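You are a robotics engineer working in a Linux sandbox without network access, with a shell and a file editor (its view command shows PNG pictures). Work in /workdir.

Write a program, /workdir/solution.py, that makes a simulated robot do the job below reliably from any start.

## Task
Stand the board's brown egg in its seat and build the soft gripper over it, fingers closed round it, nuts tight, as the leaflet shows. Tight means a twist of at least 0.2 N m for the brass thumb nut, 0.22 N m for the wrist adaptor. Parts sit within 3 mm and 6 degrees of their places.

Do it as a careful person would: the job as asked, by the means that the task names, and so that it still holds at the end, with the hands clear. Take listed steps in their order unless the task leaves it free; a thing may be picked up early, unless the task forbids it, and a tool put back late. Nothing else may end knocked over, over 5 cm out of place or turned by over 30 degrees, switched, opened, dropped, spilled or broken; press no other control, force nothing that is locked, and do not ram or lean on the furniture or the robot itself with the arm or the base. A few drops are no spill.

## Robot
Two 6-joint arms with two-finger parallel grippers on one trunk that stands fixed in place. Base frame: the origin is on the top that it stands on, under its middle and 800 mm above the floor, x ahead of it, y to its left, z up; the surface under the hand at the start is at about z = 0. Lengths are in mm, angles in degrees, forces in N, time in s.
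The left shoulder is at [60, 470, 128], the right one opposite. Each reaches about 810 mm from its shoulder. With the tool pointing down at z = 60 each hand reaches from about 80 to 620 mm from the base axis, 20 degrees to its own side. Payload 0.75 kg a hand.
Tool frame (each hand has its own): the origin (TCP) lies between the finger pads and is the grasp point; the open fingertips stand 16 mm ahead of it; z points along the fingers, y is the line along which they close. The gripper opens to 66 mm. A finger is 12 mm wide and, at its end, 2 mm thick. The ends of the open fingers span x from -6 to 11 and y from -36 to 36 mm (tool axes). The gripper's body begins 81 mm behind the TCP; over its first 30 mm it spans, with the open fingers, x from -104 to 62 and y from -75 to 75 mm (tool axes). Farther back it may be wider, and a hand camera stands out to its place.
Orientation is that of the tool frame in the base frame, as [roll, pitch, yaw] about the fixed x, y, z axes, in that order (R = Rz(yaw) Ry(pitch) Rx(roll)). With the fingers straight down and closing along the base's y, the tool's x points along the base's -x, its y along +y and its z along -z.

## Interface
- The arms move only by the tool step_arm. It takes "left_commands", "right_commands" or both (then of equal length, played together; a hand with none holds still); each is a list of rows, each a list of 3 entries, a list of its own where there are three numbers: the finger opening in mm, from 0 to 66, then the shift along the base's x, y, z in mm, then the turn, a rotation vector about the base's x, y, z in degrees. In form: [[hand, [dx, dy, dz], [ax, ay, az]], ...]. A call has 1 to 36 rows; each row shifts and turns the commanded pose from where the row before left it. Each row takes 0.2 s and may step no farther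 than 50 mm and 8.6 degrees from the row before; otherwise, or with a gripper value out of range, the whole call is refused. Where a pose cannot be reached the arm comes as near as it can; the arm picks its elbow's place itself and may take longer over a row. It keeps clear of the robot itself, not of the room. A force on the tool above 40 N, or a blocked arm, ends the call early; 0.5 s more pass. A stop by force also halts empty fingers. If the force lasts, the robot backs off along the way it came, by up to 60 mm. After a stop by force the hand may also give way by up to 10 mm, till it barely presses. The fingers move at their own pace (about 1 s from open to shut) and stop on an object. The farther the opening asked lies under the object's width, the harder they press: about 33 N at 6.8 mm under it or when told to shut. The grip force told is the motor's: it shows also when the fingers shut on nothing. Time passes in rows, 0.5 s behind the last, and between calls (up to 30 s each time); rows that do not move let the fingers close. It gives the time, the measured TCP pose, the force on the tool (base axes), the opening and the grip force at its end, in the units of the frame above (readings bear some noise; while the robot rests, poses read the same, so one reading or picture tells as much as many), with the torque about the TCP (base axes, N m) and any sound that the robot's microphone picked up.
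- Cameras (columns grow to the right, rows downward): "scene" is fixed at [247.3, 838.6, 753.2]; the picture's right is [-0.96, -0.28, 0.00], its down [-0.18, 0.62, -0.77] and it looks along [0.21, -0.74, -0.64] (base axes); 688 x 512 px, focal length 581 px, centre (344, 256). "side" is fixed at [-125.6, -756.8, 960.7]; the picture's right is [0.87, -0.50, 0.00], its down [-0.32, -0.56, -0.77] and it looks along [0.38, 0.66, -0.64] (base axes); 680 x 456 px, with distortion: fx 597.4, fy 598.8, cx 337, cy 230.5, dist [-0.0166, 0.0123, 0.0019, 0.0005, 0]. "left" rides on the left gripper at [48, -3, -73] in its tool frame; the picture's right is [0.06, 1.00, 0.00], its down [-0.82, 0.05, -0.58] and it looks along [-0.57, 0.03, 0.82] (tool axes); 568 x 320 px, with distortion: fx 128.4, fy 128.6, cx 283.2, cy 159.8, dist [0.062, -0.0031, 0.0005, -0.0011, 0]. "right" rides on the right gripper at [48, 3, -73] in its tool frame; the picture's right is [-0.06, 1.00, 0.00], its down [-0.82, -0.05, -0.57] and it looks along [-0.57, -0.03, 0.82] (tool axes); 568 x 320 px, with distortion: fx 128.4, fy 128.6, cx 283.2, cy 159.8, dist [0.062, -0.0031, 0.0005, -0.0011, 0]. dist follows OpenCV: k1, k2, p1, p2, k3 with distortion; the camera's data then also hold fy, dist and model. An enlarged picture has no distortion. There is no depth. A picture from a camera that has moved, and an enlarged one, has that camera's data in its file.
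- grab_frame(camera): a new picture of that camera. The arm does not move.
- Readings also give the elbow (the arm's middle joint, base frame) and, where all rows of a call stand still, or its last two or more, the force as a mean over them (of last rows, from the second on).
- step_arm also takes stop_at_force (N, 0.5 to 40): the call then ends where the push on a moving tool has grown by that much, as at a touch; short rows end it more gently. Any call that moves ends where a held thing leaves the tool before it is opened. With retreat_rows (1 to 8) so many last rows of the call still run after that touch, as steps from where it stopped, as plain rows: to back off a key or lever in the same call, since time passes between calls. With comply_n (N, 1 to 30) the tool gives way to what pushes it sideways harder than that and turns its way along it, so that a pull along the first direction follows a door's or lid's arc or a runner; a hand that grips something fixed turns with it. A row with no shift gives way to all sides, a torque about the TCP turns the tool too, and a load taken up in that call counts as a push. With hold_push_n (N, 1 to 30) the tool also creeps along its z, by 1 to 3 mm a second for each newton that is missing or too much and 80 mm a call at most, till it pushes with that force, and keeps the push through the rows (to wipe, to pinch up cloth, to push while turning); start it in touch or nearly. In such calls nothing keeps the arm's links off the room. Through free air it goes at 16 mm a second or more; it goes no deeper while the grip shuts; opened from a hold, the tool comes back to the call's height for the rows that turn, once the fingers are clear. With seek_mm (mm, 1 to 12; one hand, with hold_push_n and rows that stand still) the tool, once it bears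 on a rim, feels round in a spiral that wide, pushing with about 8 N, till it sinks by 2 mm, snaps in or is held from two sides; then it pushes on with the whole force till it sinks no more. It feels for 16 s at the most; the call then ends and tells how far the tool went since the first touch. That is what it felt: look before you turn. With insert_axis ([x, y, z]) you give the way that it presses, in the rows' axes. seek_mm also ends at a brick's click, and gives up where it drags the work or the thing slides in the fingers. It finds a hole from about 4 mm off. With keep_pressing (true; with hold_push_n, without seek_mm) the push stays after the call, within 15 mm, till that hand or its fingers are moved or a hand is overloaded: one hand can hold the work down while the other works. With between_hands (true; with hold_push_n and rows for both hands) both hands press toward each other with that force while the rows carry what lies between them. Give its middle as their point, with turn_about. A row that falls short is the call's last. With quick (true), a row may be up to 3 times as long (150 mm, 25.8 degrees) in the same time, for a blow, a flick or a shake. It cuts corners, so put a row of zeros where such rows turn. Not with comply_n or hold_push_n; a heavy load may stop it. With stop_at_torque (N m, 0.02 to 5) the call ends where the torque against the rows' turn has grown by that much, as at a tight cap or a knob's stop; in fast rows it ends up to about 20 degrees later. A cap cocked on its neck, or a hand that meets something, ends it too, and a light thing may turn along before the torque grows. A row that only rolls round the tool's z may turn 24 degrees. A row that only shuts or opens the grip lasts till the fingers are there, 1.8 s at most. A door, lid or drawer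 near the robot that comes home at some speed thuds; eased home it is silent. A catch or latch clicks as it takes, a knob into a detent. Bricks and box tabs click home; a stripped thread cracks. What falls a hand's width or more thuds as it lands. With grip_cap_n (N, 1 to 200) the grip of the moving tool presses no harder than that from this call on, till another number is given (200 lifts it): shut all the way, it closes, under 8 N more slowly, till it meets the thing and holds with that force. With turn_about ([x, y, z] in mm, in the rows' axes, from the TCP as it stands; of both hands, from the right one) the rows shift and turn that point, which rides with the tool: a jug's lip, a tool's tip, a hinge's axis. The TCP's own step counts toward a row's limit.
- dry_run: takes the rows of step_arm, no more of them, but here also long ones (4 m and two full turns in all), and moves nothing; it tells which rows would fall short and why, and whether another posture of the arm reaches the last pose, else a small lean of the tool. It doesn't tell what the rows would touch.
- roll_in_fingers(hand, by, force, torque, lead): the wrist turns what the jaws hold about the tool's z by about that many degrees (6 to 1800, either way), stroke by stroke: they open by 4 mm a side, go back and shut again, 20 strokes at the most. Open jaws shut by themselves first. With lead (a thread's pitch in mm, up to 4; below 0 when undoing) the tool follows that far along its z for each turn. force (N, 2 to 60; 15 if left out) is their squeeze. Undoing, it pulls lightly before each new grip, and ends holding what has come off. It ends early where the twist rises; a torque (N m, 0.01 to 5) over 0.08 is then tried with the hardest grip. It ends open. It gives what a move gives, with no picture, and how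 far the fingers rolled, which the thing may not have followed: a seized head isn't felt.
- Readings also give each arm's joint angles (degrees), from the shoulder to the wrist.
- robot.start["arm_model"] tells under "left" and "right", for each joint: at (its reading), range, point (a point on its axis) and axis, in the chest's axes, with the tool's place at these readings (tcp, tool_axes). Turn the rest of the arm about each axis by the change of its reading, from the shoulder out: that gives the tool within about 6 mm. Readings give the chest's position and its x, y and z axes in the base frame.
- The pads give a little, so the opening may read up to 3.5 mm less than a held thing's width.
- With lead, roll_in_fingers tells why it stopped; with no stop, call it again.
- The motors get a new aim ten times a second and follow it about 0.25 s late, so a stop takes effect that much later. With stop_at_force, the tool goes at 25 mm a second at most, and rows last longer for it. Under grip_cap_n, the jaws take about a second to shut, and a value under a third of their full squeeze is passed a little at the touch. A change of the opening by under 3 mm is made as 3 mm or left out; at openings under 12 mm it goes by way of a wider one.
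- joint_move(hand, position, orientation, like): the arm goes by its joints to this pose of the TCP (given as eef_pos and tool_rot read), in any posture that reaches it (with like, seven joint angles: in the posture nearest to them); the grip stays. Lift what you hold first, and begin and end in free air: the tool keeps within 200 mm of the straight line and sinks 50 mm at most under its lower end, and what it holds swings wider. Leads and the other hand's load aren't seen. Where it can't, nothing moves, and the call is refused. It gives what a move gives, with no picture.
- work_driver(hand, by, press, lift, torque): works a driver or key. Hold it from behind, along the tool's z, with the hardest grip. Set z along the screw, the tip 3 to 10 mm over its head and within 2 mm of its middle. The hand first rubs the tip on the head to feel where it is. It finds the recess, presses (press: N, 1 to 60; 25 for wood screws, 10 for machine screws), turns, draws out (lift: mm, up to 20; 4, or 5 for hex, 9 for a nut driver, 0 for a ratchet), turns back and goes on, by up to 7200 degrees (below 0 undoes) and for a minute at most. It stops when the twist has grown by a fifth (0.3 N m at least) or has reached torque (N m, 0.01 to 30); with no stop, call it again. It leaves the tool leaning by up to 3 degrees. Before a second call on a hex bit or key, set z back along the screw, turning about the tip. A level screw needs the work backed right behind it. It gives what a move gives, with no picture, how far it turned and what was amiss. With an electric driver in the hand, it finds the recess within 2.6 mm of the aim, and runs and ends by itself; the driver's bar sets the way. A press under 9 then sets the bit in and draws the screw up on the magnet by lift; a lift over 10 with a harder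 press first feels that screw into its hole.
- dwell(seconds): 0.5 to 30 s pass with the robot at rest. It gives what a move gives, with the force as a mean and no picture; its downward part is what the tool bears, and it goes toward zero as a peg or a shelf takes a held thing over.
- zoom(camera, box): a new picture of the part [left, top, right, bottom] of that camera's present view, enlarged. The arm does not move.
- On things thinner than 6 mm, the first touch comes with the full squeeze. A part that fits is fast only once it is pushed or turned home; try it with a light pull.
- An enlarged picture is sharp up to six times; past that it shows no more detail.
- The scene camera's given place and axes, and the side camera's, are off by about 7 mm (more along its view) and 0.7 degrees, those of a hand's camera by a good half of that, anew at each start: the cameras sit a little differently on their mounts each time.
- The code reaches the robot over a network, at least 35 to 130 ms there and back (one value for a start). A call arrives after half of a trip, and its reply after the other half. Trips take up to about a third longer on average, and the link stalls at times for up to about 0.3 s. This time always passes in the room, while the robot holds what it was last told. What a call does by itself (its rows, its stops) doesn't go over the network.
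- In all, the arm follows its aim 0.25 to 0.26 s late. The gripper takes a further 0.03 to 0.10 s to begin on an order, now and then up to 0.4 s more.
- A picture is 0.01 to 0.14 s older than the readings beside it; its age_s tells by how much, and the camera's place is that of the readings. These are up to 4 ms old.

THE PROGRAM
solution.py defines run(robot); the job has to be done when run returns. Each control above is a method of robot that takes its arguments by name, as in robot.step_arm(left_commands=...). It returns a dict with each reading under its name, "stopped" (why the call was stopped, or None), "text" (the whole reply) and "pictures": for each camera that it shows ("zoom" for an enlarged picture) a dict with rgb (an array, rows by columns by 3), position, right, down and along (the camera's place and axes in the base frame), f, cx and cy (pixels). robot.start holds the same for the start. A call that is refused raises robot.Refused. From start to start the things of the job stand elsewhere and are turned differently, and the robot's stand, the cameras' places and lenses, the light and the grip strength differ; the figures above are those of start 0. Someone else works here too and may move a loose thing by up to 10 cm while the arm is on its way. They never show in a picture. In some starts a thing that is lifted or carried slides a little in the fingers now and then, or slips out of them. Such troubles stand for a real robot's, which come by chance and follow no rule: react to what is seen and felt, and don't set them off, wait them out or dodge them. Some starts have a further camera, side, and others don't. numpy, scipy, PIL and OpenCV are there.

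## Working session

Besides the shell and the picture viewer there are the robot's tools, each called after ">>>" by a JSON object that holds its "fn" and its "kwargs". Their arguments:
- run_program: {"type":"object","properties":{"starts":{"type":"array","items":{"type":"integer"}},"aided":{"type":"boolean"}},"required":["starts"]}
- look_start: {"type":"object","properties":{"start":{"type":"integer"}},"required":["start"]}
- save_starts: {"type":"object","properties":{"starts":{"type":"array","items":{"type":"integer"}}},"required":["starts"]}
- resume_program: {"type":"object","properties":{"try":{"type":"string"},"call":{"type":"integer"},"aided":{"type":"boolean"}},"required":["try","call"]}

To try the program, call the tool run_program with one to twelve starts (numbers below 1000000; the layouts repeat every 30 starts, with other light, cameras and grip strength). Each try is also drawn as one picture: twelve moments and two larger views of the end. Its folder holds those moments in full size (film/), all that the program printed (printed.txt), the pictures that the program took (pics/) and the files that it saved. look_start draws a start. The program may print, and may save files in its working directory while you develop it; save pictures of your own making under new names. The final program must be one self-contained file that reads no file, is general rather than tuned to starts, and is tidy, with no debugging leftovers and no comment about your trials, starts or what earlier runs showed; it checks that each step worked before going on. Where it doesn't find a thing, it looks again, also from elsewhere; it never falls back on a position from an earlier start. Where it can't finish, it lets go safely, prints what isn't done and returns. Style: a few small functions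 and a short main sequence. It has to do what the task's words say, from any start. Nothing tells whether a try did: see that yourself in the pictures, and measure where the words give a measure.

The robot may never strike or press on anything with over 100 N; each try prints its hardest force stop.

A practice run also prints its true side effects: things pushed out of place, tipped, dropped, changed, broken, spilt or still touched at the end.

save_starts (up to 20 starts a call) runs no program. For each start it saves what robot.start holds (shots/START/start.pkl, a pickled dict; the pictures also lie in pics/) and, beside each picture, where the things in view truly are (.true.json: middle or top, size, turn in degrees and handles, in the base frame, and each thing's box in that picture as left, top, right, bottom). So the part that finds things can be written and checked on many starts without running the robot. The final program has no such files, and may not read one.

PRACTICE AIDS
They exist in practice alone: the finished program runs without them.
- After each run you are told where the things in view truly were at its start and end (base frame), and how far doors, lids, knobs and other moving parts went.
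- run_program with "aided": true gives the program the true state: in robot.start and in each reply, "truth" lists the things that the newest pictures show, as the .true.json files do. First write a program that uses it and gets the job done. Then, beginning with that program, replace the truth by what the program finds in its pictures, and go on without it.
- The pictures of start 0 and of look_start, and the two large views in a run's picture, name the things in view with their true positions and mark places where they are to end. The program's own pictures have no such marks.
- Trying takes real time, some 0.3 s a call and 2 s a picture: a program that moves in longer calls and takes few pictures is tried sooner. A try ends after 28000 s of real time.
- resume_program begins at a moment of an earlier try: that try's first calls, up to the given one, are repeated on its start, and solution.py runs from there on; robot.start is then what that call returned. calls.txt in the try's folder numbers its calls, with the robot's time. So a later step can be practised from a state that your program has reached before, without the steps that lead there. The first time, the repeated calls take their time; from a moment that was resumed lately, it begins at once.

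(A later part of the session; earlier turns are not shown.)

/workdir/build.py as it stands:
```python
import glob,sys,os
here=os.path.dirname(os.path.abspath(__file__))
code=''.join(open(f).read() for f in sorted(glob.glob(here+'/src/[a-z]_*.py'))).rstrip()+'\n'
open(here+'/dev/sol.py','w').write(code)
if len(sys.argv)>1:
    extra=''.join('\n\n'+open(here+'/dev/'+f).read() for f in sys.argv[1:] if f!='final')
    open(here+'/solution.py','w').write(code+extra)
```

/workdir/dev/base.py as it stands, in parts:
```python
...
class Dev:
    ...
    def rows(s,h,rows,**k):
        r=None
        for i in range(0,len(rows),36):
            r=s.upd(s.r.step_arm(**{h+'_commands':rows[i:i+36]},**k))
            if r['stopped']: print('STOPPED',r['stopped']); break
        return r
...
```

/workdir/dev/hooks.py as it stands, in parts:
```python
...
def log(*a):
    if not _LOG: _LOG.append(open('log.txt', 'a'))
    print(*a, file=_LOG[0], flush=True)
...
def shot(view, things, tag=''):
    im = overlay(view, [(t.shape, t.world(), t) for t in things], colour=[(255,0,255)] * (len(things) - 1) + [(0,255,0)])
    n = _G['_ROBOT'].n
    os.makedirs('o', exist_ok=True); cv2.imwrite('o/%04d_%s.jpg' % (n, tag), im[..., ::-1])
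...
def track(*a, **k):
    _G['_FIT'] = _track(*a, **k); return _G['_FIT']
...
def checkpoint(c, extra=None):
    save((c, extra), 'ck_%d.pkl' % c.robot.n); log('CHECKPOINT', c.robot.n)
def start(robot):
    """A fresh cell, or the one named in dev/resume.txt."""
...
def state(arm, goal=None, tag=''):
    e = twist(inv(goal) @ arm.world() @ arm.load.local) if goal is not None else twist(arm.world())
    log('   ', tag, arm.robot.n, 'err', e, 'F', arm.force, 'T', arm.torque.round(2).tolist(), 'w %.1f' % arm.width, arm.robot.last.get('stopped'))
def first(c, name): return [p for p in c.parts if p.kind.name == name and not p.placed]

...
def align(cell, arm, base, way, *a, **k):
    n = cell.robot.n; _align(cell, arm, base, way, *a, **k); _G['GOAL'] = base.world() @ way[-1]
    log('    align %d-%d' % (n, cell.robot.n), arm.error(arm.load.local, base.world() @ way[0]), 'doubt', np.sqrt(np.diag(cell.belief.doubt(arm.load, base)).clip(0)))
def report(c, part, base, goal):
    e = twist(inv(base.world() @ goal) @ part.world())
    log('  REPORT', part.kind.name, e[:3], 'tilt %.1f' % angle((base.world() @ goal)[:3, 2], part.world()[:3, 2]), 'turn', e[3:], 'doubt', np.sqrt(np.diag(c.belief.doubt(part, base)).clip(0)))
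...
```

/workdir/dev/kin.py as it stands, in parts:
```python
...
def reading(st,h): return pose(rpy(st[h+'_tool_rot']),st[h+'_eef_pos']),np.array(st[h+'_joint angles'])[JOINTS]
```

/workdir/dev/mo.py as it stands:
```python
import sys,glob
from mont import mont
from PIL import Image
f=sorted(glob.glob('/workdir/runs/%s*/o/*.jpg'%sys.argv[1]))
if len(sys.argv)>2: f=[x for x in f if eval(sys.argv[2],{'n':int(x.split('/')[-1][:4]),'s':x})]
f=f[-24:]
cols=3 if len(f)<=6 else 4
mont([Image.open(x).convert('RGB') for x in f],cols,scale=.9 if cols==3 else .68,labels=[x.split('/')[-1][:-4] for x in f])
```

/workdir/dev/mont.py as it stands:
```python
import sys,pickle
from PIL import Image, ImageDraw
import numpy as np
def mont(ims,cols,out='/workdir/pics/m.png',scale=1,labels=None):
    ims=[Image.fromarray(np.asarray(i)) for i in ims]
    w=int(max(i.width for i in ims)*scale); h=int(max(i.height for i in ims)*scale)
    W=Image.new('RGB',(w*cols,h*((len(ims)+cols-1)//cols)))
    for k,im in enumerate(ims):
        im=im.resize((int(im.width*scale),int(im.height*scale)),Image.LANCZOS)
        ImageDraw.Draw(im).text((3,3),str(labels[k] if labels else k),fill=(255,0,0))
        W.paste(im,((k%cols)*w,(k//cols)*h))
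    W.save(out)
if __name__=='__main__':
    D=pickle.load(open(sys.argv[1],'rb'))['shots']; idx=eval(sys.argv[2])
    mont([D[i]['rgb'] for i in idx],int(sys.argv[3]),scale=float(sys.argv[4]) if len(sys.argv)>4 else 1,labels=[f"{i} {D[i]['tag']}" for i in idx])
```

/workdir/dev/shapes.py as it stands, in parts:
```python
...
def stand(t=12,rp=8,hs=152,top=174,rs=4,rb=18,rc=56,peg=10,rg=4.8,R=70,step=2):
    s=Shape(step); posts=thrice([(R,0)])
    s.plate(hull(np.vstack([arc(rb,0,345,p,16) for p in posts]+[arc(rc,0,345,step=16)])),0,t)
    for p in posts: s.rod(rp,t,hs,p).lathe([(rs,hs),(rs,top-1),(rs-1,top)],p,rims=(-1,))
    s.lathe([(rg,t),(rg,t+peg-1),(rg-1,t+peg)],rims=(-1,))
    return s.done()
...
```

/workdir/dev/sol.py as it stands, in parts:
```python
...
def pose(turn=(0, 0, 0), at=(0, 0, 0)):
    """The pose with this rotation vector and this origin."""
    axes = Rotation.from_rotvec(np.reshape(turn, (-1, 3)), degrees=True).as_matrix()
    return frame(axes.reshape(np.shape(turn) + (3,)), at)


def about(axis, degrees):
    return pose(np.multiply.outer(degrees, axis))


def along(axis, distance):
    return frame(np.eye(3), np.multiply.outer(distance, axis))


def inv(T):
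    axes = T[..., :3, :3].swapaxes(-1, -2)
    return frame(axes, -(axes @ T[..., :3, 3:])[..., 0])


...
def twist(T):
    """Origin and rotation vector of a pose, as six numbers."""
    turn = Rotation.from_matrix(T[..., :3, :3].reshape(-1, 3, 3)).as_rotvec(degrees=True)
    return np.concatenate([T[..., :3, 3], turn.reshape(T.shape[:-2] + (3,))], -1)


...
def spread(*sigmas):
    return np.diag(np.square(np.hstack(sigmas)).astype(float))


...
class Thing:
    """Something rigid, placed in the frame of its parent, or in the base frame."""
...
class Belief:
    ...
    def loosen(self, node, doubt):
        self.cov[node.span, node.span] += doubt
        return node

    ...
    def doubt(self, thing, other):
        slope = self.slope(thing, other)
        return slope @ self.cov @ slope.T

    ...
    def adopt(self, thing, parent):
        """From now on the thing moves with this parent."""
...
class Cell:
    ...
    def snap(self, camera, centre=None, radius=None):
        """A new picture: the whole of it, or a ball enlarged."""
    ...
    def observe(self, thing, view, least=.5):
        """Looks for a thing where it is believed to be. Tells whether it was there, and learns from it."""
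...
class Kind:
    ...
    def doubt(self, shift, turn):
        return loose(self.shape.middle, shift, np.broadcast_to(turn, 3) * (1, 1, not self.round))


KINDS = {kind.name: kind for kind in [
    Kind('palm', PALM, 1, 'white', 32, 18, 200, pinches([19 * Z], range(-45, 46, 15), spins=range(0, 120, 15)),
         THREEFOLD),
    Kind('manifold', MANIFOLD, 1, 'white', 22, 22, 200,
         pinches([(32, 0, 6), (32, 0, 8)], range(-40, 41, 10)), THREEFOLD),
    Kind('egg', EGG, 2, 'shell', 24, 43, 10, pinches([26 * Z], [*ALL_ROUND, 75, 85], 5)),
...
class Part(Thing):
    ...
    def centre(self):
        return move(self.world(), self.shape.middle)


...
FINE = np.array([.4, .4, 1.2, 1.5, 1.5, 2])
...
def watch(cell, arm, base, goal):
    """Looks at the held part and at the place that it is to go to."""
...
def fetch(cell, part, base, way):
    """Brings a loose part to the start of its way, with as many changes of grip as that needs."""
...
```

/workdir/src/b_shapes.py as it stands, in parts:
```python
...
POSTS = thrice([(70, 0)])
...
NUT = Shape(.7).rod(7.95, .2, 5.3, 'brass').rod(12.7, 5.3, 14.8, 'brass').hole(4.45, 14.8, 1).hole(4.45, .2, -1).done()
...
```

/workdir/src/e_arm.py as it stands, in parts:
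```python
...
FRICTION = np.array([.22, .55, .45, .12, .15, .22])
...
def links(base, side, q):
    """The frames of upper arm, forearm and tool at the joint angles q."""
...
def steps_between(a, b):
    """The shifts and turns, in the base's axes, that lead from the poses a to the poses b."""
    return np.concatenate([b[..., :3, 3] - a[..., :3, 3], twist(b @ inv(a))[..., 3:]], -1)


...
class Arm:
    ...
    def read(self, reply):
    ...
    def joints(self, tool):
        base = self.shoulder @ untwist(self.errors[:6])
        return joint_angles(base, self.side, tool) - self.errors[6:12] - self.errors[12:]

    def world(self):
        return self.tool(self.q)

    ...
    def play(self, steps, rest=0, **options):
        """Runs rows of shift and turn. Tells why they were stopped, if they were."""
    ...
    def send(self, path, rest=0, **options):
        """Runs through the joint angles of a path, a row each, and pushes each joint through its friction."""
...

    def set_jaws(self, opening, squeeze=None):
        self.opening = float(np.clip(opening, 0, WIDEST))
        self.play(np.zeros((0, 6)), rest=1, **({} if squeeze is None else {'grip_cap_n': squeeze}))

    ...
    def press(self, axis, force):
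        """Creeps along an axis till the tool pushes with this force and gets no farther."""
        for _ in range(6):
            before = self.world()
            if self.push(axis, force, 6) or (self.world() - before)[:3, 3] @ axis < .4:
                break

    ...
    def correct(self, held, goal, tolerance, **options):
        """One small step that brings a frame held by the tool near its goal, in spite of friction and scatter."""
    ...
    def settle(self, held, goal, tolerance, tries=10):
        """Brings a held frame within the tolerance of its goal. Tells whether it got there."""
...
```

```bash
cd /workdir; grep -v jaws runs/029_start16/log.txt | cut -c1-230 | tail -n +12
```

```text
bring calls 62-72 t 103 cpu 2.1 
   see 73 left seat True score 0.77 seen 132 sur 1 step [-0.1 -0.1 -0.1 -0.5  0.4 -0. ] doubt [0.7 0.4 0.3 0.7 0.9 0. ]
   see 73 left stand True score 0.84 seen 143 sur 1 step [-0.3  0.1 -0.  -0.   0.  -0.1] doubt [0.5 0.4 0.5 0.1 0.1 0.1]
   see 79 left seat True score 0.74 seen 130 sur 1 step [-0.1  0.  -0.   0.3  0.3 -0. ] doubt [0.6 0.4 0.3 0.7 0.9 0. ]
   see 79 left stand True score 0.83 seen 147 sur 1 step [-0.3  0.  -0.  -0.   0.  -0. ] doubt [0.4 0.3 0.3 0.1 0.1 0.1]
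    align 72-79 [ 0.1  0.4  0.2 -0.6  0.1 -0.4] doubt [0.6 0.4 0.2 0.4 0.5 0.1]
    press 83 3 {} went [-0.2 -0.5 -0.9] err [ 0.2  1.2  7.8  0.1  0.2 -0.5] F [-3.8  3.8  5.6] mean [-3.13, 3.06, 5.01] w 33.1 t 1.7 
    press 84 3 {} went [-0.5  0.3 -1.5] err [ 0.6  0.7  6.2 -0.1  0.2 -0.6] F [-1.5  1.9  4.3] mean [-3.08, 3.29, 4.82] w 33.1 t 1.8 
    press 85 3 {} went [ 0.2 -0.4 -6.6] err [ 0.6  1.2 -0.3  0.1  0.1 -0.7] F [-4.7  5.7  8.1] mean [-3.02, 3.35, 5.08] w 33.4 t 1.8 
    press 86 3 {} went [ 0.1 -0.1  0. ] err [ 0.5  1.4 -0.3  0.2  0.1 -0.6] F [-2.5  1.8  5.1] mean [-2.26, 2.41, 5.54] w 33.2 t 1.7 
release calls 86-92 t 122 cpu 0.0 
   see 94 left seat True score 0.88 seen 200 sur 0 step [-0.  -0.6  0.1 -0.2  0.1 -0. ] doubt [1.8 1.7 1.5 3.  3.  0.1]
  REPORT seat [ 0.6  0.8 -0.2] tilt 0.2 turn [-0.   0.2 -0.6] doubt [0.9 0.6 0.3 0.5 0.5 0.1]
   see 97 left seat True score 0.86 seen 299 sur 13 step [-0.3 -0.8  0.4 -0.1 -1.7  0. ] doubt [0.9 0.6 0.3 0.5 0.5 0.1]
  REPORT seat [-0.   0.2  0. ] tilt 0.7 turn [-0.1 -0.7 -0.7] doubt [0.3 0.2 0.2 0.4 0.4 0.1]
CHECKPOINT 97
   see 103 left egg True score 0.87 seen 130 sur 0 step [-0.7 -0.2  0.1 -0.9  0.3 -0. ] doubt [2.  2.  1.5 2.5 2.5 0.1]
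confirm egg calls 97-103 t 133 cpu 1.8 [-92.9  60.9  29. ] tilt 1
plan egg calls 103-103 t 133 cpu 0.2 left theta 70 tilt 70 rest None
   see 107 left egg True score 0.83 seen 128 sur 2 step [-0.1 -0.   0.1  0.4 -0.4  0. ] doubt [0.7 0.6 1.2 0.7 0.7 0.1]
   see 112 left egg True score 0.84 seen 130 sur 3 step [ 0.4  0.2 -0.3  0.3 -0.4  0. ] doubt [0.4 0.4 0.2 0.6 0.6 0.1]
pick egg calls 103-115 t 150 cpu 0.6 back 50 width 40.8 off [ 0.2  0.1 -1.   0.6  0.9  0.7]
   see 119 left egg True score 0.85 seen 135 sur 1 step [ 1.5 -0.4 -0.3 -0.6 -2.8  0. ] doubt [1.7 1.6 1.3 3.2 3.3 0. ]
   see 123 left egg True score 0.82 seen 74 sur 3 step [ 0.  -0.1 -0.3  0.4  0.6  0. ] doubt [0.9 0.9 0.3 1.2 1.2 0. ]
   see 123 left stand True score 0.84 seen 258 sur 3 step [ 0.1 -0.1  0.3 -0.   0.   0. ] doubt [0.2 0.2 0.2 0.1 0.1 0.1]
   see 130 left egg True score 0.82 seen 122 sur 2 step [-0.7  0.5  0.1  1.1  1.7  0. ] doubt [0.9 0.8 0.3 1.2 1.3 0. ]
   see 130 left stand True score 0.78 seen 117 sur 0 step [0. 0. 0. 0. 0. 0.] doubt [0.2 0.2 0.2 0.1 0.1 0.1]
bring calls 119-132 t 169 cpu 1.1 
CHECKPOINT 132
   see 133 left egg True score 0.81 seen 115 sur 0 step [ 0.1 -0.1 -0.  -0.2 -0.2 -0. ] doubt [0.8 0.7 0.3 1.1 1.1 0. ]
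   see 133 left stand True score 0.82 seen 41 sur 1 step [-0.1  0.1 -0.3  0.1  0.1  0.1] doubt [0.6 0.4 0.6 0.1 0.1 0.1]
   see 137 left egg True score 0.82 seen 112 sur 0 step [ 0.1 -0.2 -0.  -0.5 -0.2  0. ] doubt [0.7 0.7 0.3 1.  1.  0. ]
   see 137 left stand True score 0.85 seen 35 sur 0 step [ 0.1 -0.   0.   0.   0.   0. ] doubt [0.4 0.3 0.4 0.1 0.1 0.1]
    align 132-137 [ 0.2 -0.2 -0.  -0.9  0.  -0.4] doubt [0.6 0.6 0.3 0.8 0.8 0.1]
     138 err [ 0.1 -0.3  9.7 -0.6 -0.1 -0.5] F [-4.1  2.8  0.7] T [0.02, 0.01, 0.22] w 40.8 None
     139 err [ 0.1 -0.6  7.8 -0.5 -0.3 -0.8] F [-2.2  0.6  1.5] T [0.01, 0.02, 0.1] w 40.8 None
     140 err [-0.1 -0.6  4.2 -0.6 -0.2 -0.7] F [-3.1  2.1  2.4] T [0.04, 0.08, -0.12] w 40.8 None
    press 141 2 {} went [ 0.4 -0.6 -1. ] err [ 0.8 -0.3  3.2 -0.6 -0.6 -0.7] F [-3.9  3.5  5.4] mean [-3.11, 3.19, 4.18] w 40.8 t 1.8 
    press 142 2 {} went [ 0.1 -0.1  0.1] err [ 1.  -0.2  3.3 -0.5 -0.7 -0.6] F [-1.1  2.4  4. ] mean [-2.62, 1.97, 4.27] w 40.8 t 1.7 
   see 143 left egg True score 0.81 seen 93 sur 0 step [ 0.1  0.1  0.1  0.1 -0.1  0. ] doubt [0.7 0.6 0.3 1.  1.  0. ]
   see 143 left stand True score 0.81 seen 28 sur 0 step [ 0.1 -0.1  0.1 -0.  -0.   0. ] doubt [0.5 0.4 0.4 0.1 0.1 0.1]
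     143 err [ 0.9 -0.3  3.2 -0.5 -0.7 -0.7] F [-1.1  2.4  4. ] T [0.04, -0.01, -0.01] w 40.8 None
release calls 143-150 t 184 cpu 0.0 
   see 152 left egg True score 0.87 seen 93 sur 1 step [-1.6  1.6  0.8  1.9  2.1 -0. ] doubt [2.2 2.2 1.5 3.1 3.1 0.1]
  REPORT egg [-0.5  1.3  3.9] tilt 2.0 turn [ 1.5  1.4 -0.7] doubt [1.2 1.1 0.3 2.  2.1 0.1]
   see 155 left egg True score 0.88 seen 134 sur 1 step [ 0.3 -0.1  0.   0.2 -0.5 -0. ] doubt [1.2 1.1 0.4 2.  2.1 0.1]
  REPORT egg [-0.3  1.2  3.9] tilt 1.9 turn [ 1.6  1.  -0.7] doubt [0.3 0.4 0.2 0.6 0.6 0.1]
CHECKPOINT 155
   see 161 left palm True score 0.84 seen 574 sur 0 step [-0.3  0.8  0.5  0.   0.1 -0.1] doubt [1.5 1.5 1.5 2.5 2.5 2.5]
confirm palm calls 155-161 t 195 cpu 2.4 [ 74.8 201.2   7.1] tilt 0
plan palm calls 161-161 t 195 cpu 0.1 left theta 15 tilt 15 rest None
   see 164 left palm True score 0.82 seen 461 sur 18 step [ 0.5 -1.8 -0.7 -0.1 -0.1  0.2] doubt [0.3 0.6 0.6 0.2 0.2 0.2]
   see 169 left palm True score 0.84 seen 388 sur 4 step [ 0.2 -0.4  0.4 -0.1  0.   0. ] doubt [0.2 0.4 0.4 0.2 0.1 0.1]
pick palm calls 161-173 t 209 cpu 0.4 back 50 width 16.7 off [ 0.3  0.  -0.3  0.  -0.4 -0. ]
   see 177 left palm True score 0.73 seen 357 sur 0 step [-0.   0.1 -0.2 -0.1  0.   0.2] doubt [1.3 1.3 1.2 3.2 3.2 2. ]
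   see 180 left palm True score 0.78 seen 355 sur 1 step [-0.   0.   0.1  0.   0.2  0.2] doubt [0.3 0.3 0.4 0.7 0.7 0.4]
   see 180 left stand True score 0.79 seen 46 sur 2 step [-0.1 -0.  -0.2  0.  -0.  -0.1] doubt [0.2 0.4 0.4 0.1 0.1 0.1]
   see 183 left palm True score 0.78 seen 355 sur 0 step [-0.   0.   0.   0.   0.   0.1] doubt [0.3 0.3 0.3 0.7 0.7 0.4]
   see 183 left stand True score 0.79 seen 46 sur 1 step [-0.   0.   0.   0.  -0.  -0.1] doubt [0.2 0.3 0.3 0.1 0.1 0.1]
bring calls 177-185 t 220 cpu 0.7 
CHECKPOINT 185
   see 186 left palm True score 0.78 seen 355 sur 0 step [ 0. -0. -0. -0. -0. -0.] doubt [0.3 0.3 0.3 0.7 0.7 0.4]
   see 186 left stand True score 0.79 seen 47 sur 1 step [ 0.4  0.   0.1  0.  -0.1 -0.1] doubt [0.8 0.9 0.7 0.1 0.1 0.1]
   see 187 left palm True score 0.78 seen 355 sur 0 step [ 0.  0. -0.  0.  0.  0.] doubt [0.3 0.3 0.3 0.7 0.7 0.4]
   see 187 left stand True score 0.78 seen 47 sur 0 step [ 0.2 -0.   0.1  0.  -0.  -0. ] doubt [0.5 0.4 0.5 0.1 0.1 0.1]
    align 185-187 [ 0.4 -0.3  1.  -0.5 -0.6 -0.2] doubt [0.2 0.3 0.5 0.2 0.2 0.2]
    press 191 3 {} went [ -0.3   0.  -15. ] err [-0.4 -0.5  3.6 -0.  -0.2 -0. ] F [ 5.2 -8.2  2.2] mean [5.7, -8.5, 2.21] w 16.7 t 1.8 
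    press 192 3 {} went [-0.1  0.1 -3.1] err [-0.2 -0.3  0.5  0.7 -0.6 -0.3] F [ 4.4 -7.2  5.2] mean [5.47, -7.75, 3.78] w 16.7 t 1.7 
    press 193 3 {} went [-0.1 -0.   0. ] err [-0.1 -0.3  0.5  0.8 -0.7 -0.3] F [ 4.3 -6.2  4.5] mean [4.46, -6.75, 5.41] w 16.7 t 1.8 
release calls 193-199 t 233 cpu 0.0 
   see 201 left palm True score 0.82 seen 422 sur 0 step [-0.1 -0.2  0.6 -0.7  0.8  0.2] doubt [1.6 1.6 1.6 3.  3.  3. ]
  REPORT palm [-0.2 -0.6  1.1] tilt 0.1 turn [ 0.1  0.1 -0.2] doubt [0.3 0.3 0.5 0.2 0.2 0.2]
   see 204 left palm True score 0.77 seen 577 sur 12 step [ 1.  -0.  -1.3 -0.1 -0.1  0. ] doubt [0.3 0.4 0.6 0.2 0.2 0.2]
  REPORT palm [ 0.3 -0.4  0.1] tilt 0.0 turn [-0.   0.  -0.2] doubt [0.2 0.2 0.3 0.2 0.2 0.1]
CHECKPOINT 204
```

```bash
cd /workdir; ls -t pics | head -40; cd dev; python3 mo.py 029 'n in (133,152,155,169,177,186,201,204) and "stand" not in s and "station" not in s'
```

```text
m.png
m_ring.png
m_nut.png
m_coupling.png
m_adaptor.png
m_seat.png
m2.png
sheet.png
sheet1.png
leaf.png
```

View /workdir/pics/m.png

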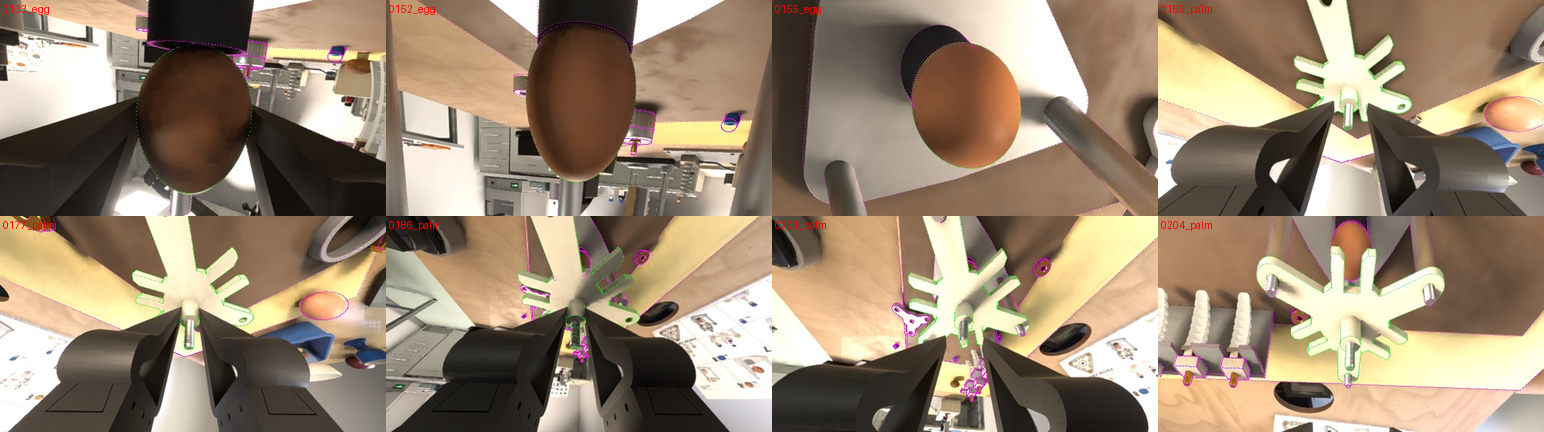

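View /workdir/pics/leaf.png

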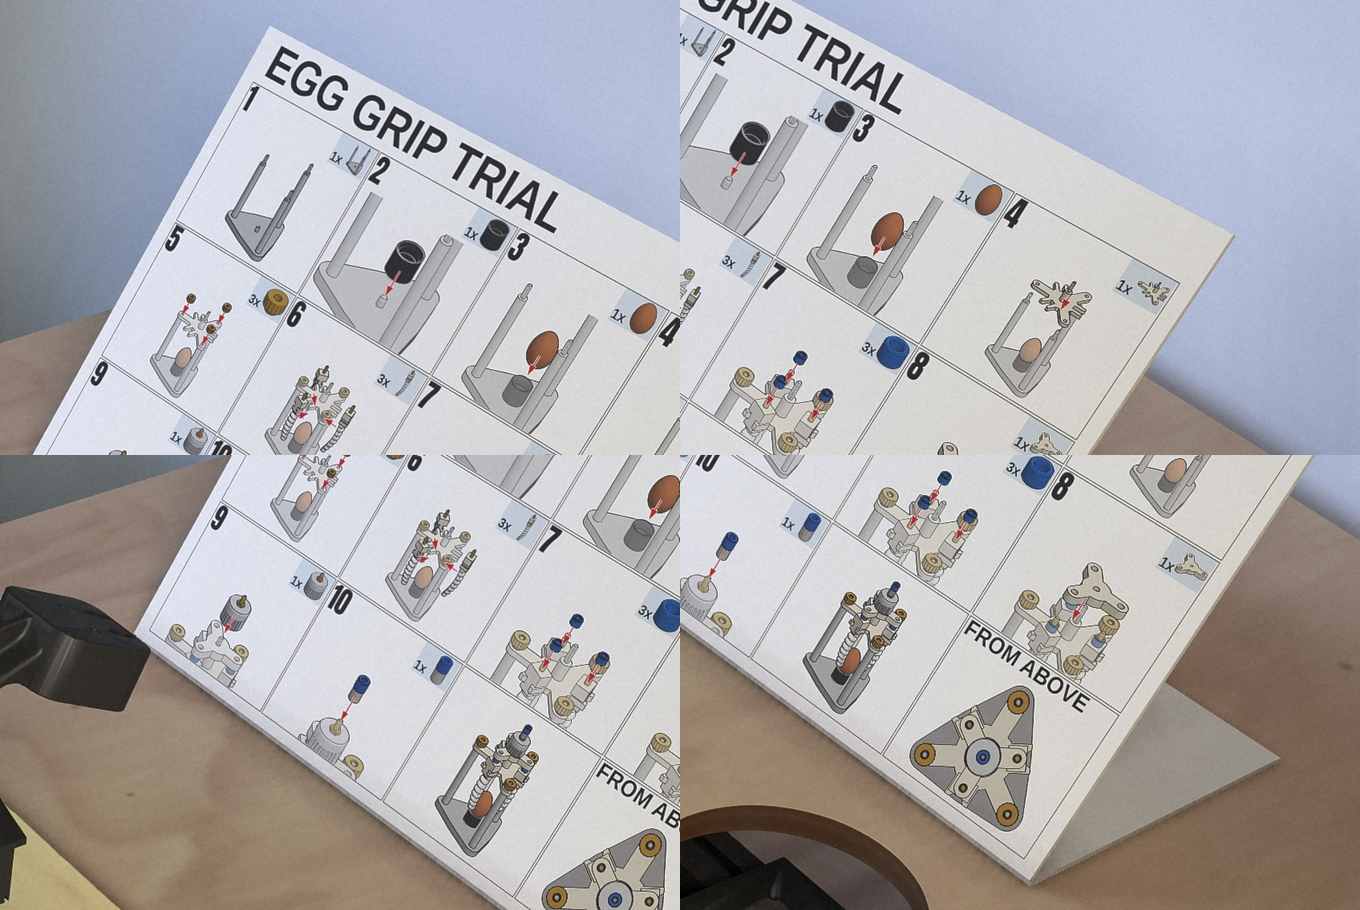

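```bash
cd /workdir; cat > dev/r_exp.py <<'E'
VERBOSE = 1
def run(robot):
    c, _ = start(robot)
    k = KINDS['nut']
    k.grips, k.costs = pose((0, 180, 0), (.5, 0, 21.5))[None], np.zeros(1)
    nut = max(first(c, 'nut'), key=lambda p: p.local[1, 3])
    arm, way = fetch(c, nut, c.stand, pose(at=(*POSTS[1], 0)) @ along(Z, [177, 160]))
    align(c, arm, c.stand, way)
    for d in (2, 4): arm.correct(nut.local, c.stand.world() @ along(Z, -d) @ way[0], FINE); state(arm, c.stand.world() @ way[-1])
    arm.press(-Z, 2)
    watch(c, arm, c.stand, way[-1]); state(arm, c.stand.world() @ way[-1])
    checkpoint(c, (c.arms.index(arm), way))
    log(arm.q)
    for i in range(4):
        t = c.robot.time
        r = c.robot.roll_in_fingers(hand=arm.name, by=360, force=15, torque=.25, lead=1.25); arm.read(r)
        state(arm, c.stand.world() @ way[-1]); log(arm.q, c.robot.time - t, [l for l in r['text'].split('\n') if not l.startswith(('left_', 'right_', 'chest'))])
        v = c.snap(arm.camera, nut.centre(), 30)
        fit = track(NUT, nut.world(), nut.kind.doubt(3, 3), v, nut); log('nut', fit.score, twist(inv(c.stand.world() @ way[-1]) @ fit.pose))
        shot(v, [c.stand, Thing(NUT, fit.pose)], 'nut')
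E
echo "029_start16 204" > dev/resume.txt; python3 build.py hooks.py r_exp.py
```

```text
(no output)
```

>>> {"fn": "resume_program", "kwargs": {"try": "029_start16", "call": 204}}

```text
start 16: the program ran to its end; ended at 453 s after 55 calls; force stops 0; side effects: trial palm is still touched; trial nut0 is still touched; picture: runs/030_start16/film.png
truly, at the start (base frame, mm): egg seat middle [258.0, 254.0, 37.0], turned 134.0 degrees; test egg middle [217.0, 111.0, 51.0], turned -9.0 degrees; gripper palm middle [398.0, 250.0, 52.0], turned -90.0 degrees; bellows finger middle [407.0, -94.0, 109.0], turned 0.0 degrees; seal ring middle [463.0, -95.0, 23.0], turned -53.0 degrees; bellows finger middle [407.0, -150.0, 109.0], turned 0.0 degrees; seal ring middle [154.0, -240.0, 7.0], turned 41.0 degrees; bellows finger middle [407.0, -206.0, 109.0], turned 0.0 degrees; seal ring middle [357.0, -219.0, 28.0], turned -179.0 degrees; air manifold middle [212.0, -110.0, 29.0], turned -5.0 degrees; brass thumb nut middle [196.0, 343.0, 30.0], turned -177.0 degrees; brass thumb nut middle [445.0, 94.0, 30.0], turned -130.0 degrees; brass thumb nut middle [430.0, -24.0, 30.0], turned -4.0 degrees; wrist adaptor middle [254.0, -203.0, 45.0], turned -31.0 degrees; inlet coupling middle [379.0, 348.0, 31.0], turned -110.0 degrees; trial stand middle [326.0, 50.0, 110.0], turned -90.0 degrees
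truly, at the end (base frame, mm): egg seat middle [312.0, 52.0, 49.0], turned -14.0 degrees; test egg middle [312.0, 52.0, 83.0], turned -80.0 degrees; gripper palm middle [307.0, 41.0, 203.0], turned 153.0 degrees; bellows finger middle [407.0, -95.0, 109.0], turned 0.0 degrees; seal ring middle [467.0, -100.0, 21.0], turned -102.0 degrees; bellows finger middle [407.0, -151.0, 109.0], turned 0.0 degrees; seal ring middle [154.0, -240.0, 7.0], turned 41.0 degrees; bellows finger middle [407.0, -207.0, 109.0], turned 0.0 degrees; seal ring middle [358.0, -220.0, 28.0], turned -179.0 degrees; air manifold middle [213.0, -111.0, 29.0], turned -5.0 degrees; brass thumb nut middle [273.0, 111.0, 196.0], turned 73.0 degrees; brass thumb nut middle [446.0, 93.0, 30.0], turned -130.0 degrees; brass thumb nut middle [431.0, -25.0, 30.0], turned -4.0 degrees; wrist adaptor middle [255.0, -204.0, 45.0], turned -31.0 degrees; inlet coupling middle [351.0, 367.0, 21.0], turned -61.0 degrees; trial stand middle [327.0, 53.0, 110.0], turned -87.0 degrees
truly, parts that move: air pump switch slides from 0 (shut) to 16 (open) mm: 0 at the start, 0 to 0 on the way, 0 at the end
```

```bash
cd /workdir; grep -v jaws runs/030_start16/log.txt | cut -c1-430;  cd dev; python3 mo.py 030 '"stand" not in s and "station" not in s'
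```

```text
   see 210 left nut True score 0.82 seen 171 sur 1 step [-0.6  0.3  0.3 -0.1  1.5  0. ] doubt [1.6 1.6 1.5 2.5 2.5 0.1]
confirm nut calls 204-210 t 244 cpu 1.9 [-114.7  293.3    7.5] tilt 3
plan nut calls 210-210 t 244 cpu 0.1 left theta 0 tilt 3 rest None
   see 214 left nut True score 0.81 seen 215 sur 20 step [ 1.1  0.6 -0.2  0.9 -2.9 -0. ] doubt [0.8 0.6 1.1 0.8 0.8 0. ]
   see 219 left nut True score 0.78 seen 212 sur 1 step [ 0.1 -0.1  0.1  0.  -0.5  0. ] doubt [0.3 0.3 0.4 0.6 0.6 0. ]
pick nut calls 210-222 t 259 cpu 0.7 back 50 width 24.2 off [-0.2 -0.2 -0.7 -0.5 -0.2  0.3]
   see 226 left nut True score 0.77 seen 193 sur 2 step [ 0.3  0.4  0.4  0.8 -1.9 -0. ] doubt [0.5 1.2 1.3 4.  2.2 0. ]
   see 229 left nut True score 0.82 seen 158 sur 6 step [-0.2  0.2 -0.2  1.7  1.9  0. ] doubt [0.2 0.5 0.9 1.1 0.9 0. ]
   see 229 left stand True score 0.70 seen 56 sur 3 step [ 0.1 -0.1 -0.1  0.   0.1 -0. ] doubt [0.2 0.3 0.2 0.1 0.1 0.1]
   see 232 left nut True score 0.84 seen 153 sur 2 step [-0.1  0.1  0.   0.7  0.9  0. ] doubt [0.2 0.5 0.8 1.  0.8 0. ]
   see 232 left stand True score 0.69 seen 56 sur 1 step [-0. -0. -0.  0.  0.  0.] doubt [0.2 0.2 0.2 0.1 0.  0.1]
bring calls 226-234 t 270 cpu 0.6 
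   see 235 left nut True score 0.83 seen 176 sur 1 step [-0.1 -0.  -0.1  0.1  0.5  0. ] doubt [0.2 0.5 0.7 1.  0.7 0. ]
   see 235 left stand True score 0.82 seen 44 sur 0 step [ 0.2 -0.1  0.1 -0.  -0.  -0. ] doubt [0.8 0.8 0.7 0.1 0.1 0.1]
   see 238 left nut True score 0.83 seen 176 sur 0 step [-0.1  0.   0.1 -0.2  0.2  0. ] doubt [0.2 0.5 0.7 1.  0.7 0. ]
   see 238 left stand True score 0.83 seen 42 sur 0 step [-0.2 -0.  -0.1  0.   0.  -0. ] doubt [0.4 0.4 0.6 0.1 0.1 0.1]
   see 241 left nut True score 0.83 seen 177 sur 0 step [-0.   0.   0.  -0.   0.2  0. ] doubt [0.2 0.4 0.6 1.  0.7 0. ]
   see 241 left stand True score 0.83 seen 42 sur 1 step [ 0.1 -0.4  0.1 -0.  -0.  -0. ] doubt [0.3 0.4 0.6 0.1 0.1 0.1]
    align 234-246 [-0.3 -0.1  0.8 -0.5  0.8 -0.2] doubt [0.2 0.4 0.8 0.7 0.5 0.1]
     247 err [-0.1  0.4 15.1 -0.4 -0.1 -0.2] F [-3.5  6.6 -4.1] T [-0.06, -0.09, -0.08] w 24.2 None
     248 err [-1.2  0.5 14.6 -0.3  0.1 -0.2] F [ 1.5 -3.   3.4] T [0.11, 0.01, -0.05] w 24.2 None
    press 249 2 {} went [ 0.1  0.1 -2.6] err [-1.3  0.4 12.  -0.4  0.3 -0.2] F [ 1.8 -3.2  5.4] mean [2.45, -4.28, 5.27] w 24.2 t 1.8 
    press 250 2 {} went [-0.   0.   0.1] err [-1.3  0.4 12.1 -0.4  0.3 -0.2] F [ 1.9 -2.9  5.8] mean [1.89, -4.03, 5.3] w 24.2 t 1.8 
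   see 251 left nut True score 0.80 seen 187 sur 0 step [-0.1  0.1  0.2 -0.4  0.1  0. ] doubt [0.2 0.4 0.6 1.  0.7 0. ]
   see 251 left stand True score 0.85 seen 39 sur 0 step [-0.4  0.1 -0.2  0.   0.1 -0. ] doubt [0.6 0.7 0.7 0.1 0.1 0.2]
     251 err [-1.4  0.4 12.4 -0.5  0.4 -0.2] F [ 1.9 -2.9  5.8] T [0.08, -0.01, -0.08] w 24.2 None
CHECKPOINT 251
[ 60.5  12.1  76.9  -4.   91.5 101.1]
     252 err [  -0.8   -2.8    8.2   -0.4   -7.3 -179.2] F [-1.7  1.3  0. ] T [0.11, 0.01, 0.05] w 38.6 None
[ 60.4  12.2  77.7  -4.2  90.8 -78.1] 19.30000000000001 ['time: 301.5', 'fingers rolled: 360.0', 'strokes: 3']
nut 0.8429816044261295 [   0.    -0.8    8.1    0.5   -1.7 -179.4]
     254 err [ -1.2  -1.4  -2.4  -0.6   4.9 112.4] F [ 1.4 -3.5  1.1] T [-0.01, -0.04, -0.01] w 66.0 None
[  60.7   12.2   79.7   -4.6   88.9 -145.7] 64.10000000000002 ['time: 365.6', 'fingers rolled: 164.0', 'strokes: 4']
nut 0.7978466789030404 [ -0.1   0.7   4.1   1.1   1.6 112.4]
     256 err [-9.5 -8.7 -3.2 -0.4  4.3 84. ] F [ 2.7 -3.9  2.1] T [0.04, 0.08, 0.04] w 66.0 None
[  59.7   13.4   78.2   -4.7   88.6 -175.2] 78.5 ['time: 444.1', 'fingers rolled: 99.0', 'strokes: 3']
nut 0.7992638688988103 [ 0.2  1.7  7.2  1.3  1.5 83.9]
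nut 0.8396402071963992 [ 1.   2.   6.6  0.8  1.  82.8]
```

View /workdir/pics/m.png

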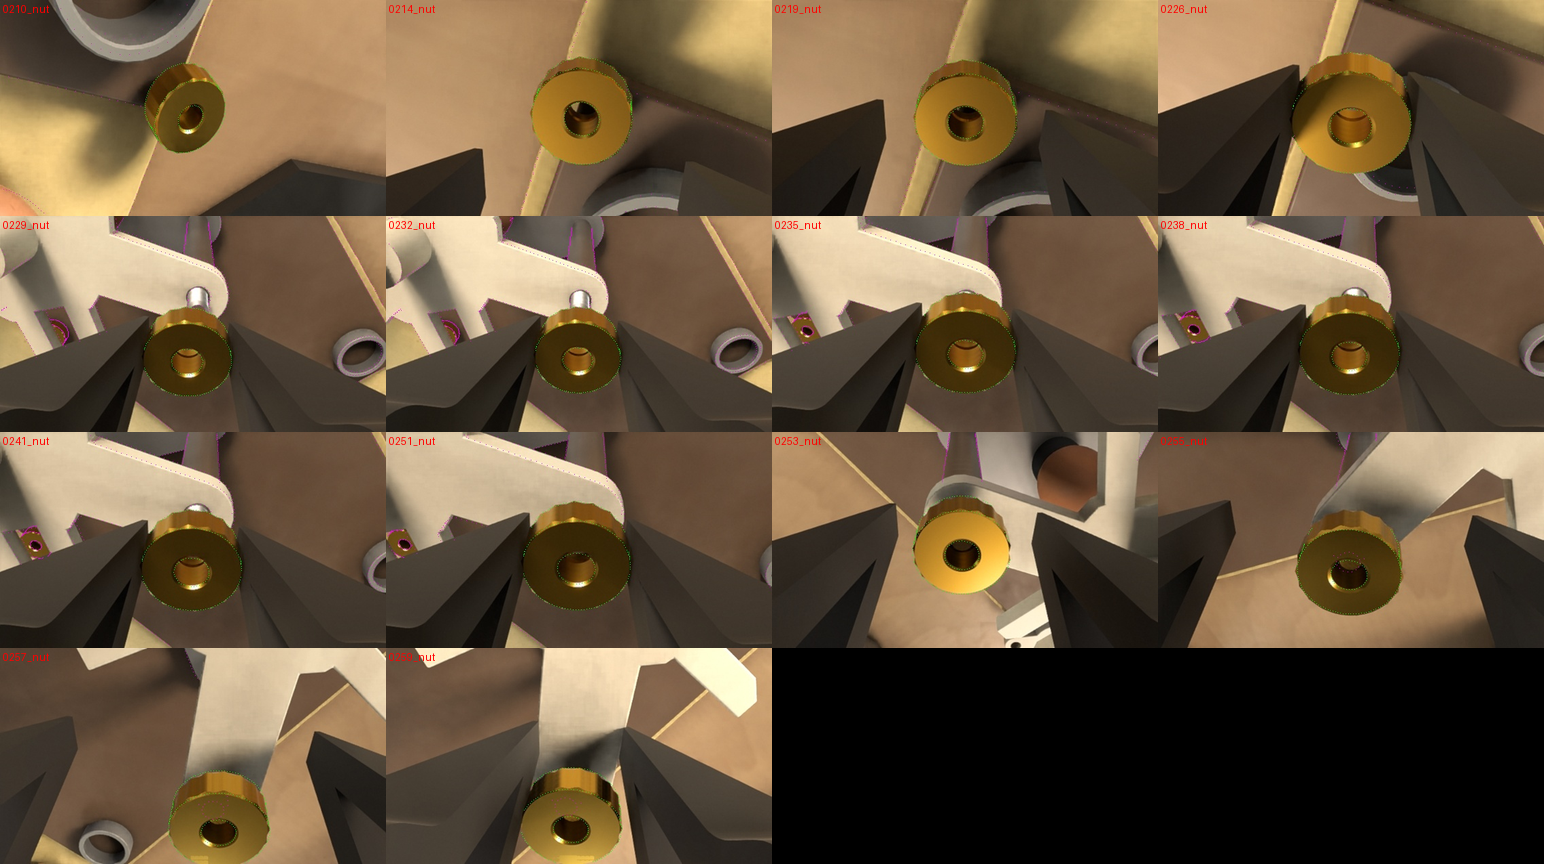

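```bash
cd /workdir; cat > dev/r_exp.py <<'E'
VERBOSE = 1
def turn(arm, S, degrees, step, **options):
    a = np.linspace(0, degrees, int(np.ceil(abs(degrees) / step)) + 1)[1:]
    path = arm.joints(S @ along(Z, -4 * a / 360) @ about(Z, -a) @ inv(S) @ arm.world())
    return arm.send(path, **options)
def tq(arm, S, tag=''):
    r = arm.robot.last; T = inv(S) @ arm.world()
    log(tag, arm.robot.n, 'q6 %.1f' % arm.q[5], 'at', T[:3, 3], 'Tz %.2f Ttool %.2f' % (arm.torque[2], arm.torque @ arm.reading[:3, 2]), 'F', arm.force, 'w %.1f g %.1f' % (arm.width, r[arm.name + '_grip_force']), r['stopped'], [l for l in r['text'].split('\n') if 'sound' in l or 'hear' in l])
def run(robot):
    c, (k, way) = start(robot)
    arm = c.arms[k]; nut = arm.load; S = c.stand.world() @ way[-1]
    tq(arm, S)
    turn(arm, S, 250, 8, rest=1); tq(arm, S, 'first')
    nut.shape = NUT; c.belief.adopt(nut, c.stand); arm.load = None
    for i in range(4):
        T = arm.world(); arm.set_jaws(36)
        c.belief.loosen(nut, nut.kind.doubt(1.5, 1)); c.belief.loosen(c.stand, spread(.5, .5, .1, .02, .02, .3))
        arm.send(arm.joints(S @ about(Z, np.arange(20, 281, 20)) @ inv(S) @ T), rest=1)
        v = c.snap(arm.camera, nut.centre(), 50); c.observe(c.stand, v); c.observe(nut, v); report(c, nut, c.stand, way[-1]); S = c.stand.world() @ way[-1]
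        h = (inv(S) @ nut.world())[2, 3]
        G = inv(S) @ arm.world(); yaw = np.degrees(np.arctan2(G[1, 0], G[0, 0]))
        goal = S @ along(Z, h) @ about(Z, yaw + 180) @ pose((0, 180, 0), (0, 0, 21.5))
        arm.settle(pose(), goal, np.array([.7, .7, 1, 2, 2, 9]), 4)
        arm.set_jaws(0, 200); tq(arm, S, 'shut')
        if h > 3.5:
            turn(arm, S, 270, 8, rest=1, stop_at_torque=.15); tq(arm, S, 'stroke')
        else:
            checkpoint(c, (k, way))
            r = turn(arm, S, 270, 3, rest=1, stop_at_torque=.08); tq(arm, S, 'slow')
            if r:
                for j in range(22):
                    arm.play(np.array([[0, 0, 0, *(2 * arm.reading[:3, 2])]])); tq(arm, S, 'step')
                break
    arm.set_jaws(36); tq(arm, S, 'open')
E
echo "030_start16 251" > dev/resume.txt; python3 build.py hooks.py r_exp.py
```

```text
(no output)
```

>>> {"fn": "resume_program", "kwargs": {"try": "030_start16", "call": 251}}

```text
start 16: the program crashed; ended at 282 s after 0 calls; force stops 0; side effects: trial nut0 is still touched; picture: runs/031_start16/film.png
truly, at the start (base frame, mm): egg seat middle [258.0, 254.0, 37.0], turned 134.0 degrees; test egg middle [217.0, 111.0, 51.0], turned -9.0 degrees; gripper palm middle [398.0, 250.0, 52.0], turned -90.0 degrees; bellows finger middle [407.0, -94.0, 109.0], turned 0.0 degrees; seal ring middle [463.0, -95.0, 23.0], turned -53.0 degrees; bellows finger middle [407.0, -150.0, 109.0], turned 0.0 degrees; seal ring middle [154.0, -240.0, 7.0], turned 41.0 degrees; bellows finger middle [407.0, -206.0, 109.0], turned 0.0 degrees; seal ring middle [357.0, -219.0, 28.0], turned -179.0 degrees; air manifold middle [212.0, -110.0, 29.0], turned -5.0 degrees; brass thumb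 nut middle [196.0, 343.0, 30.0], turned -177.0 degrees; brass thumb nut middle [445.0, 94.0, 30.0], turned -130.0 degrees; brass thumb nut middle [430.0, -24.0, 30.0], turned -4.0 degrees; wrist adaptor middle [254.0, -203.0, 45.0], turned -31.0 degrees; inlet coupling middle [379.0, 348.0, 31.0], turned -110.0 degrees; trial stand middle [326.0, 50.0, 110.0], turned -90.0 degrees
truly, at the end (base frame, mm): egg seat middle [311.0, 49.0, 48.0], turned -17.0 degrees; test egg middle [311.0, 49.0, 83.0], turned -84.0 degrees; gripper palm middle [304.0, 38.0, 203.0], turned 150.0 degrees; bellows finger middle [407.0, -95.0, 108.0], turned 0.0 degrees; seal ring middle [462.0, -95.0, 23.0], turned -56.0 degrees; bellows finger middle [407.0, -151.0, 108.0], turned 0.0 degrees; seal ring middle [154.0, -240.0, 7.0], turned 41.0 degrees; bellows finger middle [407.0, -207.0, 108.0], turned 0.0 degrees; seal ring middle [357.0, -220.0, 27.0], turned -179.0 degrees; air manifold middle [213.0, -111.0, 28.0], turned -5.0 degrees; brass thumb nut middle [275.0, 108.0, 203.0], turned -59.0 degrees; brass thumb nut middle [445.0, 93.0, 30.0], turned -130.0 degrees; brass thumb nut middle [430.0, -25.0, 30.0], turned -4.0 degrees; wrist adaptor middle [254.0, -204.0, 45.0], turned -31.0 degrees; inlet coupling middle [350.0, 367.0, 21.0], turned -61.0 degrees; trial stand middle [326.0, 49.0, 109.0], turned -90.0 degrees
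Traceback (most recent call last):
  File "solution.py", line 1765, in run
    tq(arm, S)
    ~~^^^^^^^^
  File "solution.py", line 1761, in tq
    log(tag, arm.robot.n, 'q6 %.1f' % arm.q[5], 'at', T[:3, 3], 'Tz %.2f Ttool %.2f' % (arm.torque[2], arm.torque @ arm.reading[:3, 2]), 'F', arm.force, 'w %.1f g %.1f' % (arm.width, r[arm.name + '_grip_force']), r['stopped'], [l for l in r['text'].split('\n') if 'sound' in l or 'hear' in l])
                                                                                                                                                                                       ~^^^^^^^^^^^^^^^^^^^^^^^^^^
TypeError: 'NoneType' object is not subscriptable
```

```bash
cd /workdir; grep -v jaws runs/031_start16/log.txt | cut -c1-230
```

```text
grep: runs/031_start16/log.txt: No such file or directory
```

```bash
cd /workdir; sed -i '0,/    tq(arm, S)$/{/    tq(arm, S)$/d}' dev/r_exp.py; python3 build.py hooks.py r_exp.py
```

```text
(no output)
```

>>> {"fn": "resume_program", "kwargs": {"try": "030_start16", "call": 251}}

```text
start 16: the program crashed; ended at 291 s after 4 calls; force stops 0; side effects: none; picture: runs/032_start16/film.png
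truly, at the start (base frame, mm): egg seat middle [258.0, 254.0, 37.0], turned 134.0 degrees; test egg middle [217.0, 111.0, 51.0], turned -9.0 degrees; gripper palm middle [398.0, 250.0, 52.0], turned -90.0 degrees; bellows finger middle [407.0, -94.0, 109.0], turned 0.0 degrees; seal ring middle [463.0, -95.0, 23.0], turned -53.0 degrees; bellows finger middle [407.0, -150.0, 109.0], turned 0.0 degrees; seal ring middle [154.0, -240.0, 7.0], turned 41.0 degrees; bellows finger middle [407.0, -206.0, 109.0], turned 0.0 degrees; seal ring middle [357.0, -219.0, 28.0], turned -179.0 degrees; air manifold middle [212.0, -110.0, 29.0], turned -5.0 degrees; brass thumb nut middle [196.0, 343.0, 30.0], turned -177.0 degrees; brass thumb nut middle [445.0, 94.0, 30.0], turned -130.0 degrees; brass thumb nut middle [430.0, -24.0, 30.0], turned -4.0 degrees; wrist adaptor middle [254.0, -203.0, 45.0], turned -31.0 degrees; inlet coupling middle [379.0, 348.0, 31.0], turned -110.0 degrees; trial stand middle [326.0, 50.0, 110.0], turned -90.0 degrees
truly, at the end (base frame, mm): egg seat middle [311.0, 49.0, 49.0], turned -17.0 degrees; test egg middle [311.0, 49.0, 83.0], turned -84.0 degrees; gripper palm middle [304.0, 39.0, 203.0], turned 150.0 degrees; bellows finger middle [407.0, -94.0, 109.0], turned 0.0 degrees; seal ring middle [462.0, -95.0, 23.0], turned -56.0 degrees; bellows finger middle [407.0, -150.0, 109.0], turned 0.0 degrees; seal ring middle [154.0, -240.0, 7.0], turned 41.0 degrees; bellows finger middle [407.0, -206.0, 109.0], turned 0.0 degrees; seal ring middle [357.0, -219.0, 28.0], turned -179.0 degrees; air manifold middle [213.0, -110.0, 29.0], turned -5.0 degrees; brass thumb nut middle [275.0, 110.0, 197.0], turned 51.0 degrees; brass thumb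 nut middle [445.0, 94.0, 30.0], turned -130.0 degrees; brass thumb nut middle [430.0, -24.0, 30.0], turned -4.0 degrees; wrist adaptor middle [254.0, -203.0, 45.0], turned -31.0 degrees; inlet coupling middle [350.0, 367.0, 21.0], turned -61.0 degrees; trial stand middle [326.0, 49.0, 110.0], turned -90.0 degrees
Traceback (most recent call last):
  File "solution.py", line 1770, in run
    arm.send(arm.joints(S @ about(Z, np.arange(20, 281, 20)) @ inv(S) @ T), rest=1)
    ~~~~~~~~^^^^^^^^^^^^^^^^^^^^^^^^^^^^^^^^^^^^^^^^^^^^^^^^^^^^^^^^^^^^^^^^^^^^^^^
  File "solution.py", line 1662, in _spied_send
    q0 = s.q.copy(); r = _send(s, path, *a, **k); goal = np.reshape(path, (-1, 6))[-1]
                         ~~~~~^^^^^^^^^^^^^^^^^^
  File "solution.py", line 843, in send
    stopped = self.play(steps_between(aims[:-1], aims[1:]), rest, **options)
  File "solution.py", line 832, in play
    reply = self.robot.step_arm(**{self.name + '_commands': rows}, **options)
  File "solution.py", line 1657, in call
    r = getattr(s.r, k)(**kw); s.n += 1; s.last = r; s.time = r.get('time', s.time)
Refused: the rows must be a list of 1 to 36 entries
```

```bash
cd /workdir; grep -v jaws runs/032_start16/log.txt | cut -c1-230
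```

```text
first 253 q6 -150.7 at [-0.4 -0.8 28.4] Tz 0.09 Ttool -0.09 F [-5.3  7.1 -3.8] w 24.2 g 29.6 None []
```

```bash
cd /workdir; python3 - <<'E'
p='src/e_arm.py'; s=open(p).read()
a=s.index("        reply = self.robot.step_arm(");b=s.index("    def set_jaws")
s=s[:a]+'''        for first in range(0, len(rows), 36):
            reply = self.robot.step_arm(**{self.name + '_commands': rows[first:first + 36]}, **options)
            self.read(reply)
            if reply['stopped']:
                break
        return reply['stopped']

    def send(self, path, rest=0, **options):
        """Runs through the joint angles of a path, a row each, and pushes each joint through its friction."""
        path, lags = np.r_[[self.q], path], [self.lag]
        for step in np.diff(path, axis=0):
            lags.append(np.clip(lags[-1] + step * FRICTION / .15, -FRICTION, FRICTION))
        aims = links(self.shoulder, self.side, path + lags)[2]
        return self.play(steps_between(aims[:-1], aims[1:]), rest, **options)

'''+s[b:]
open(p,'w').write(s)
E
python3 build.py hooks.py r_exp.py
```

```text
(no output)
```

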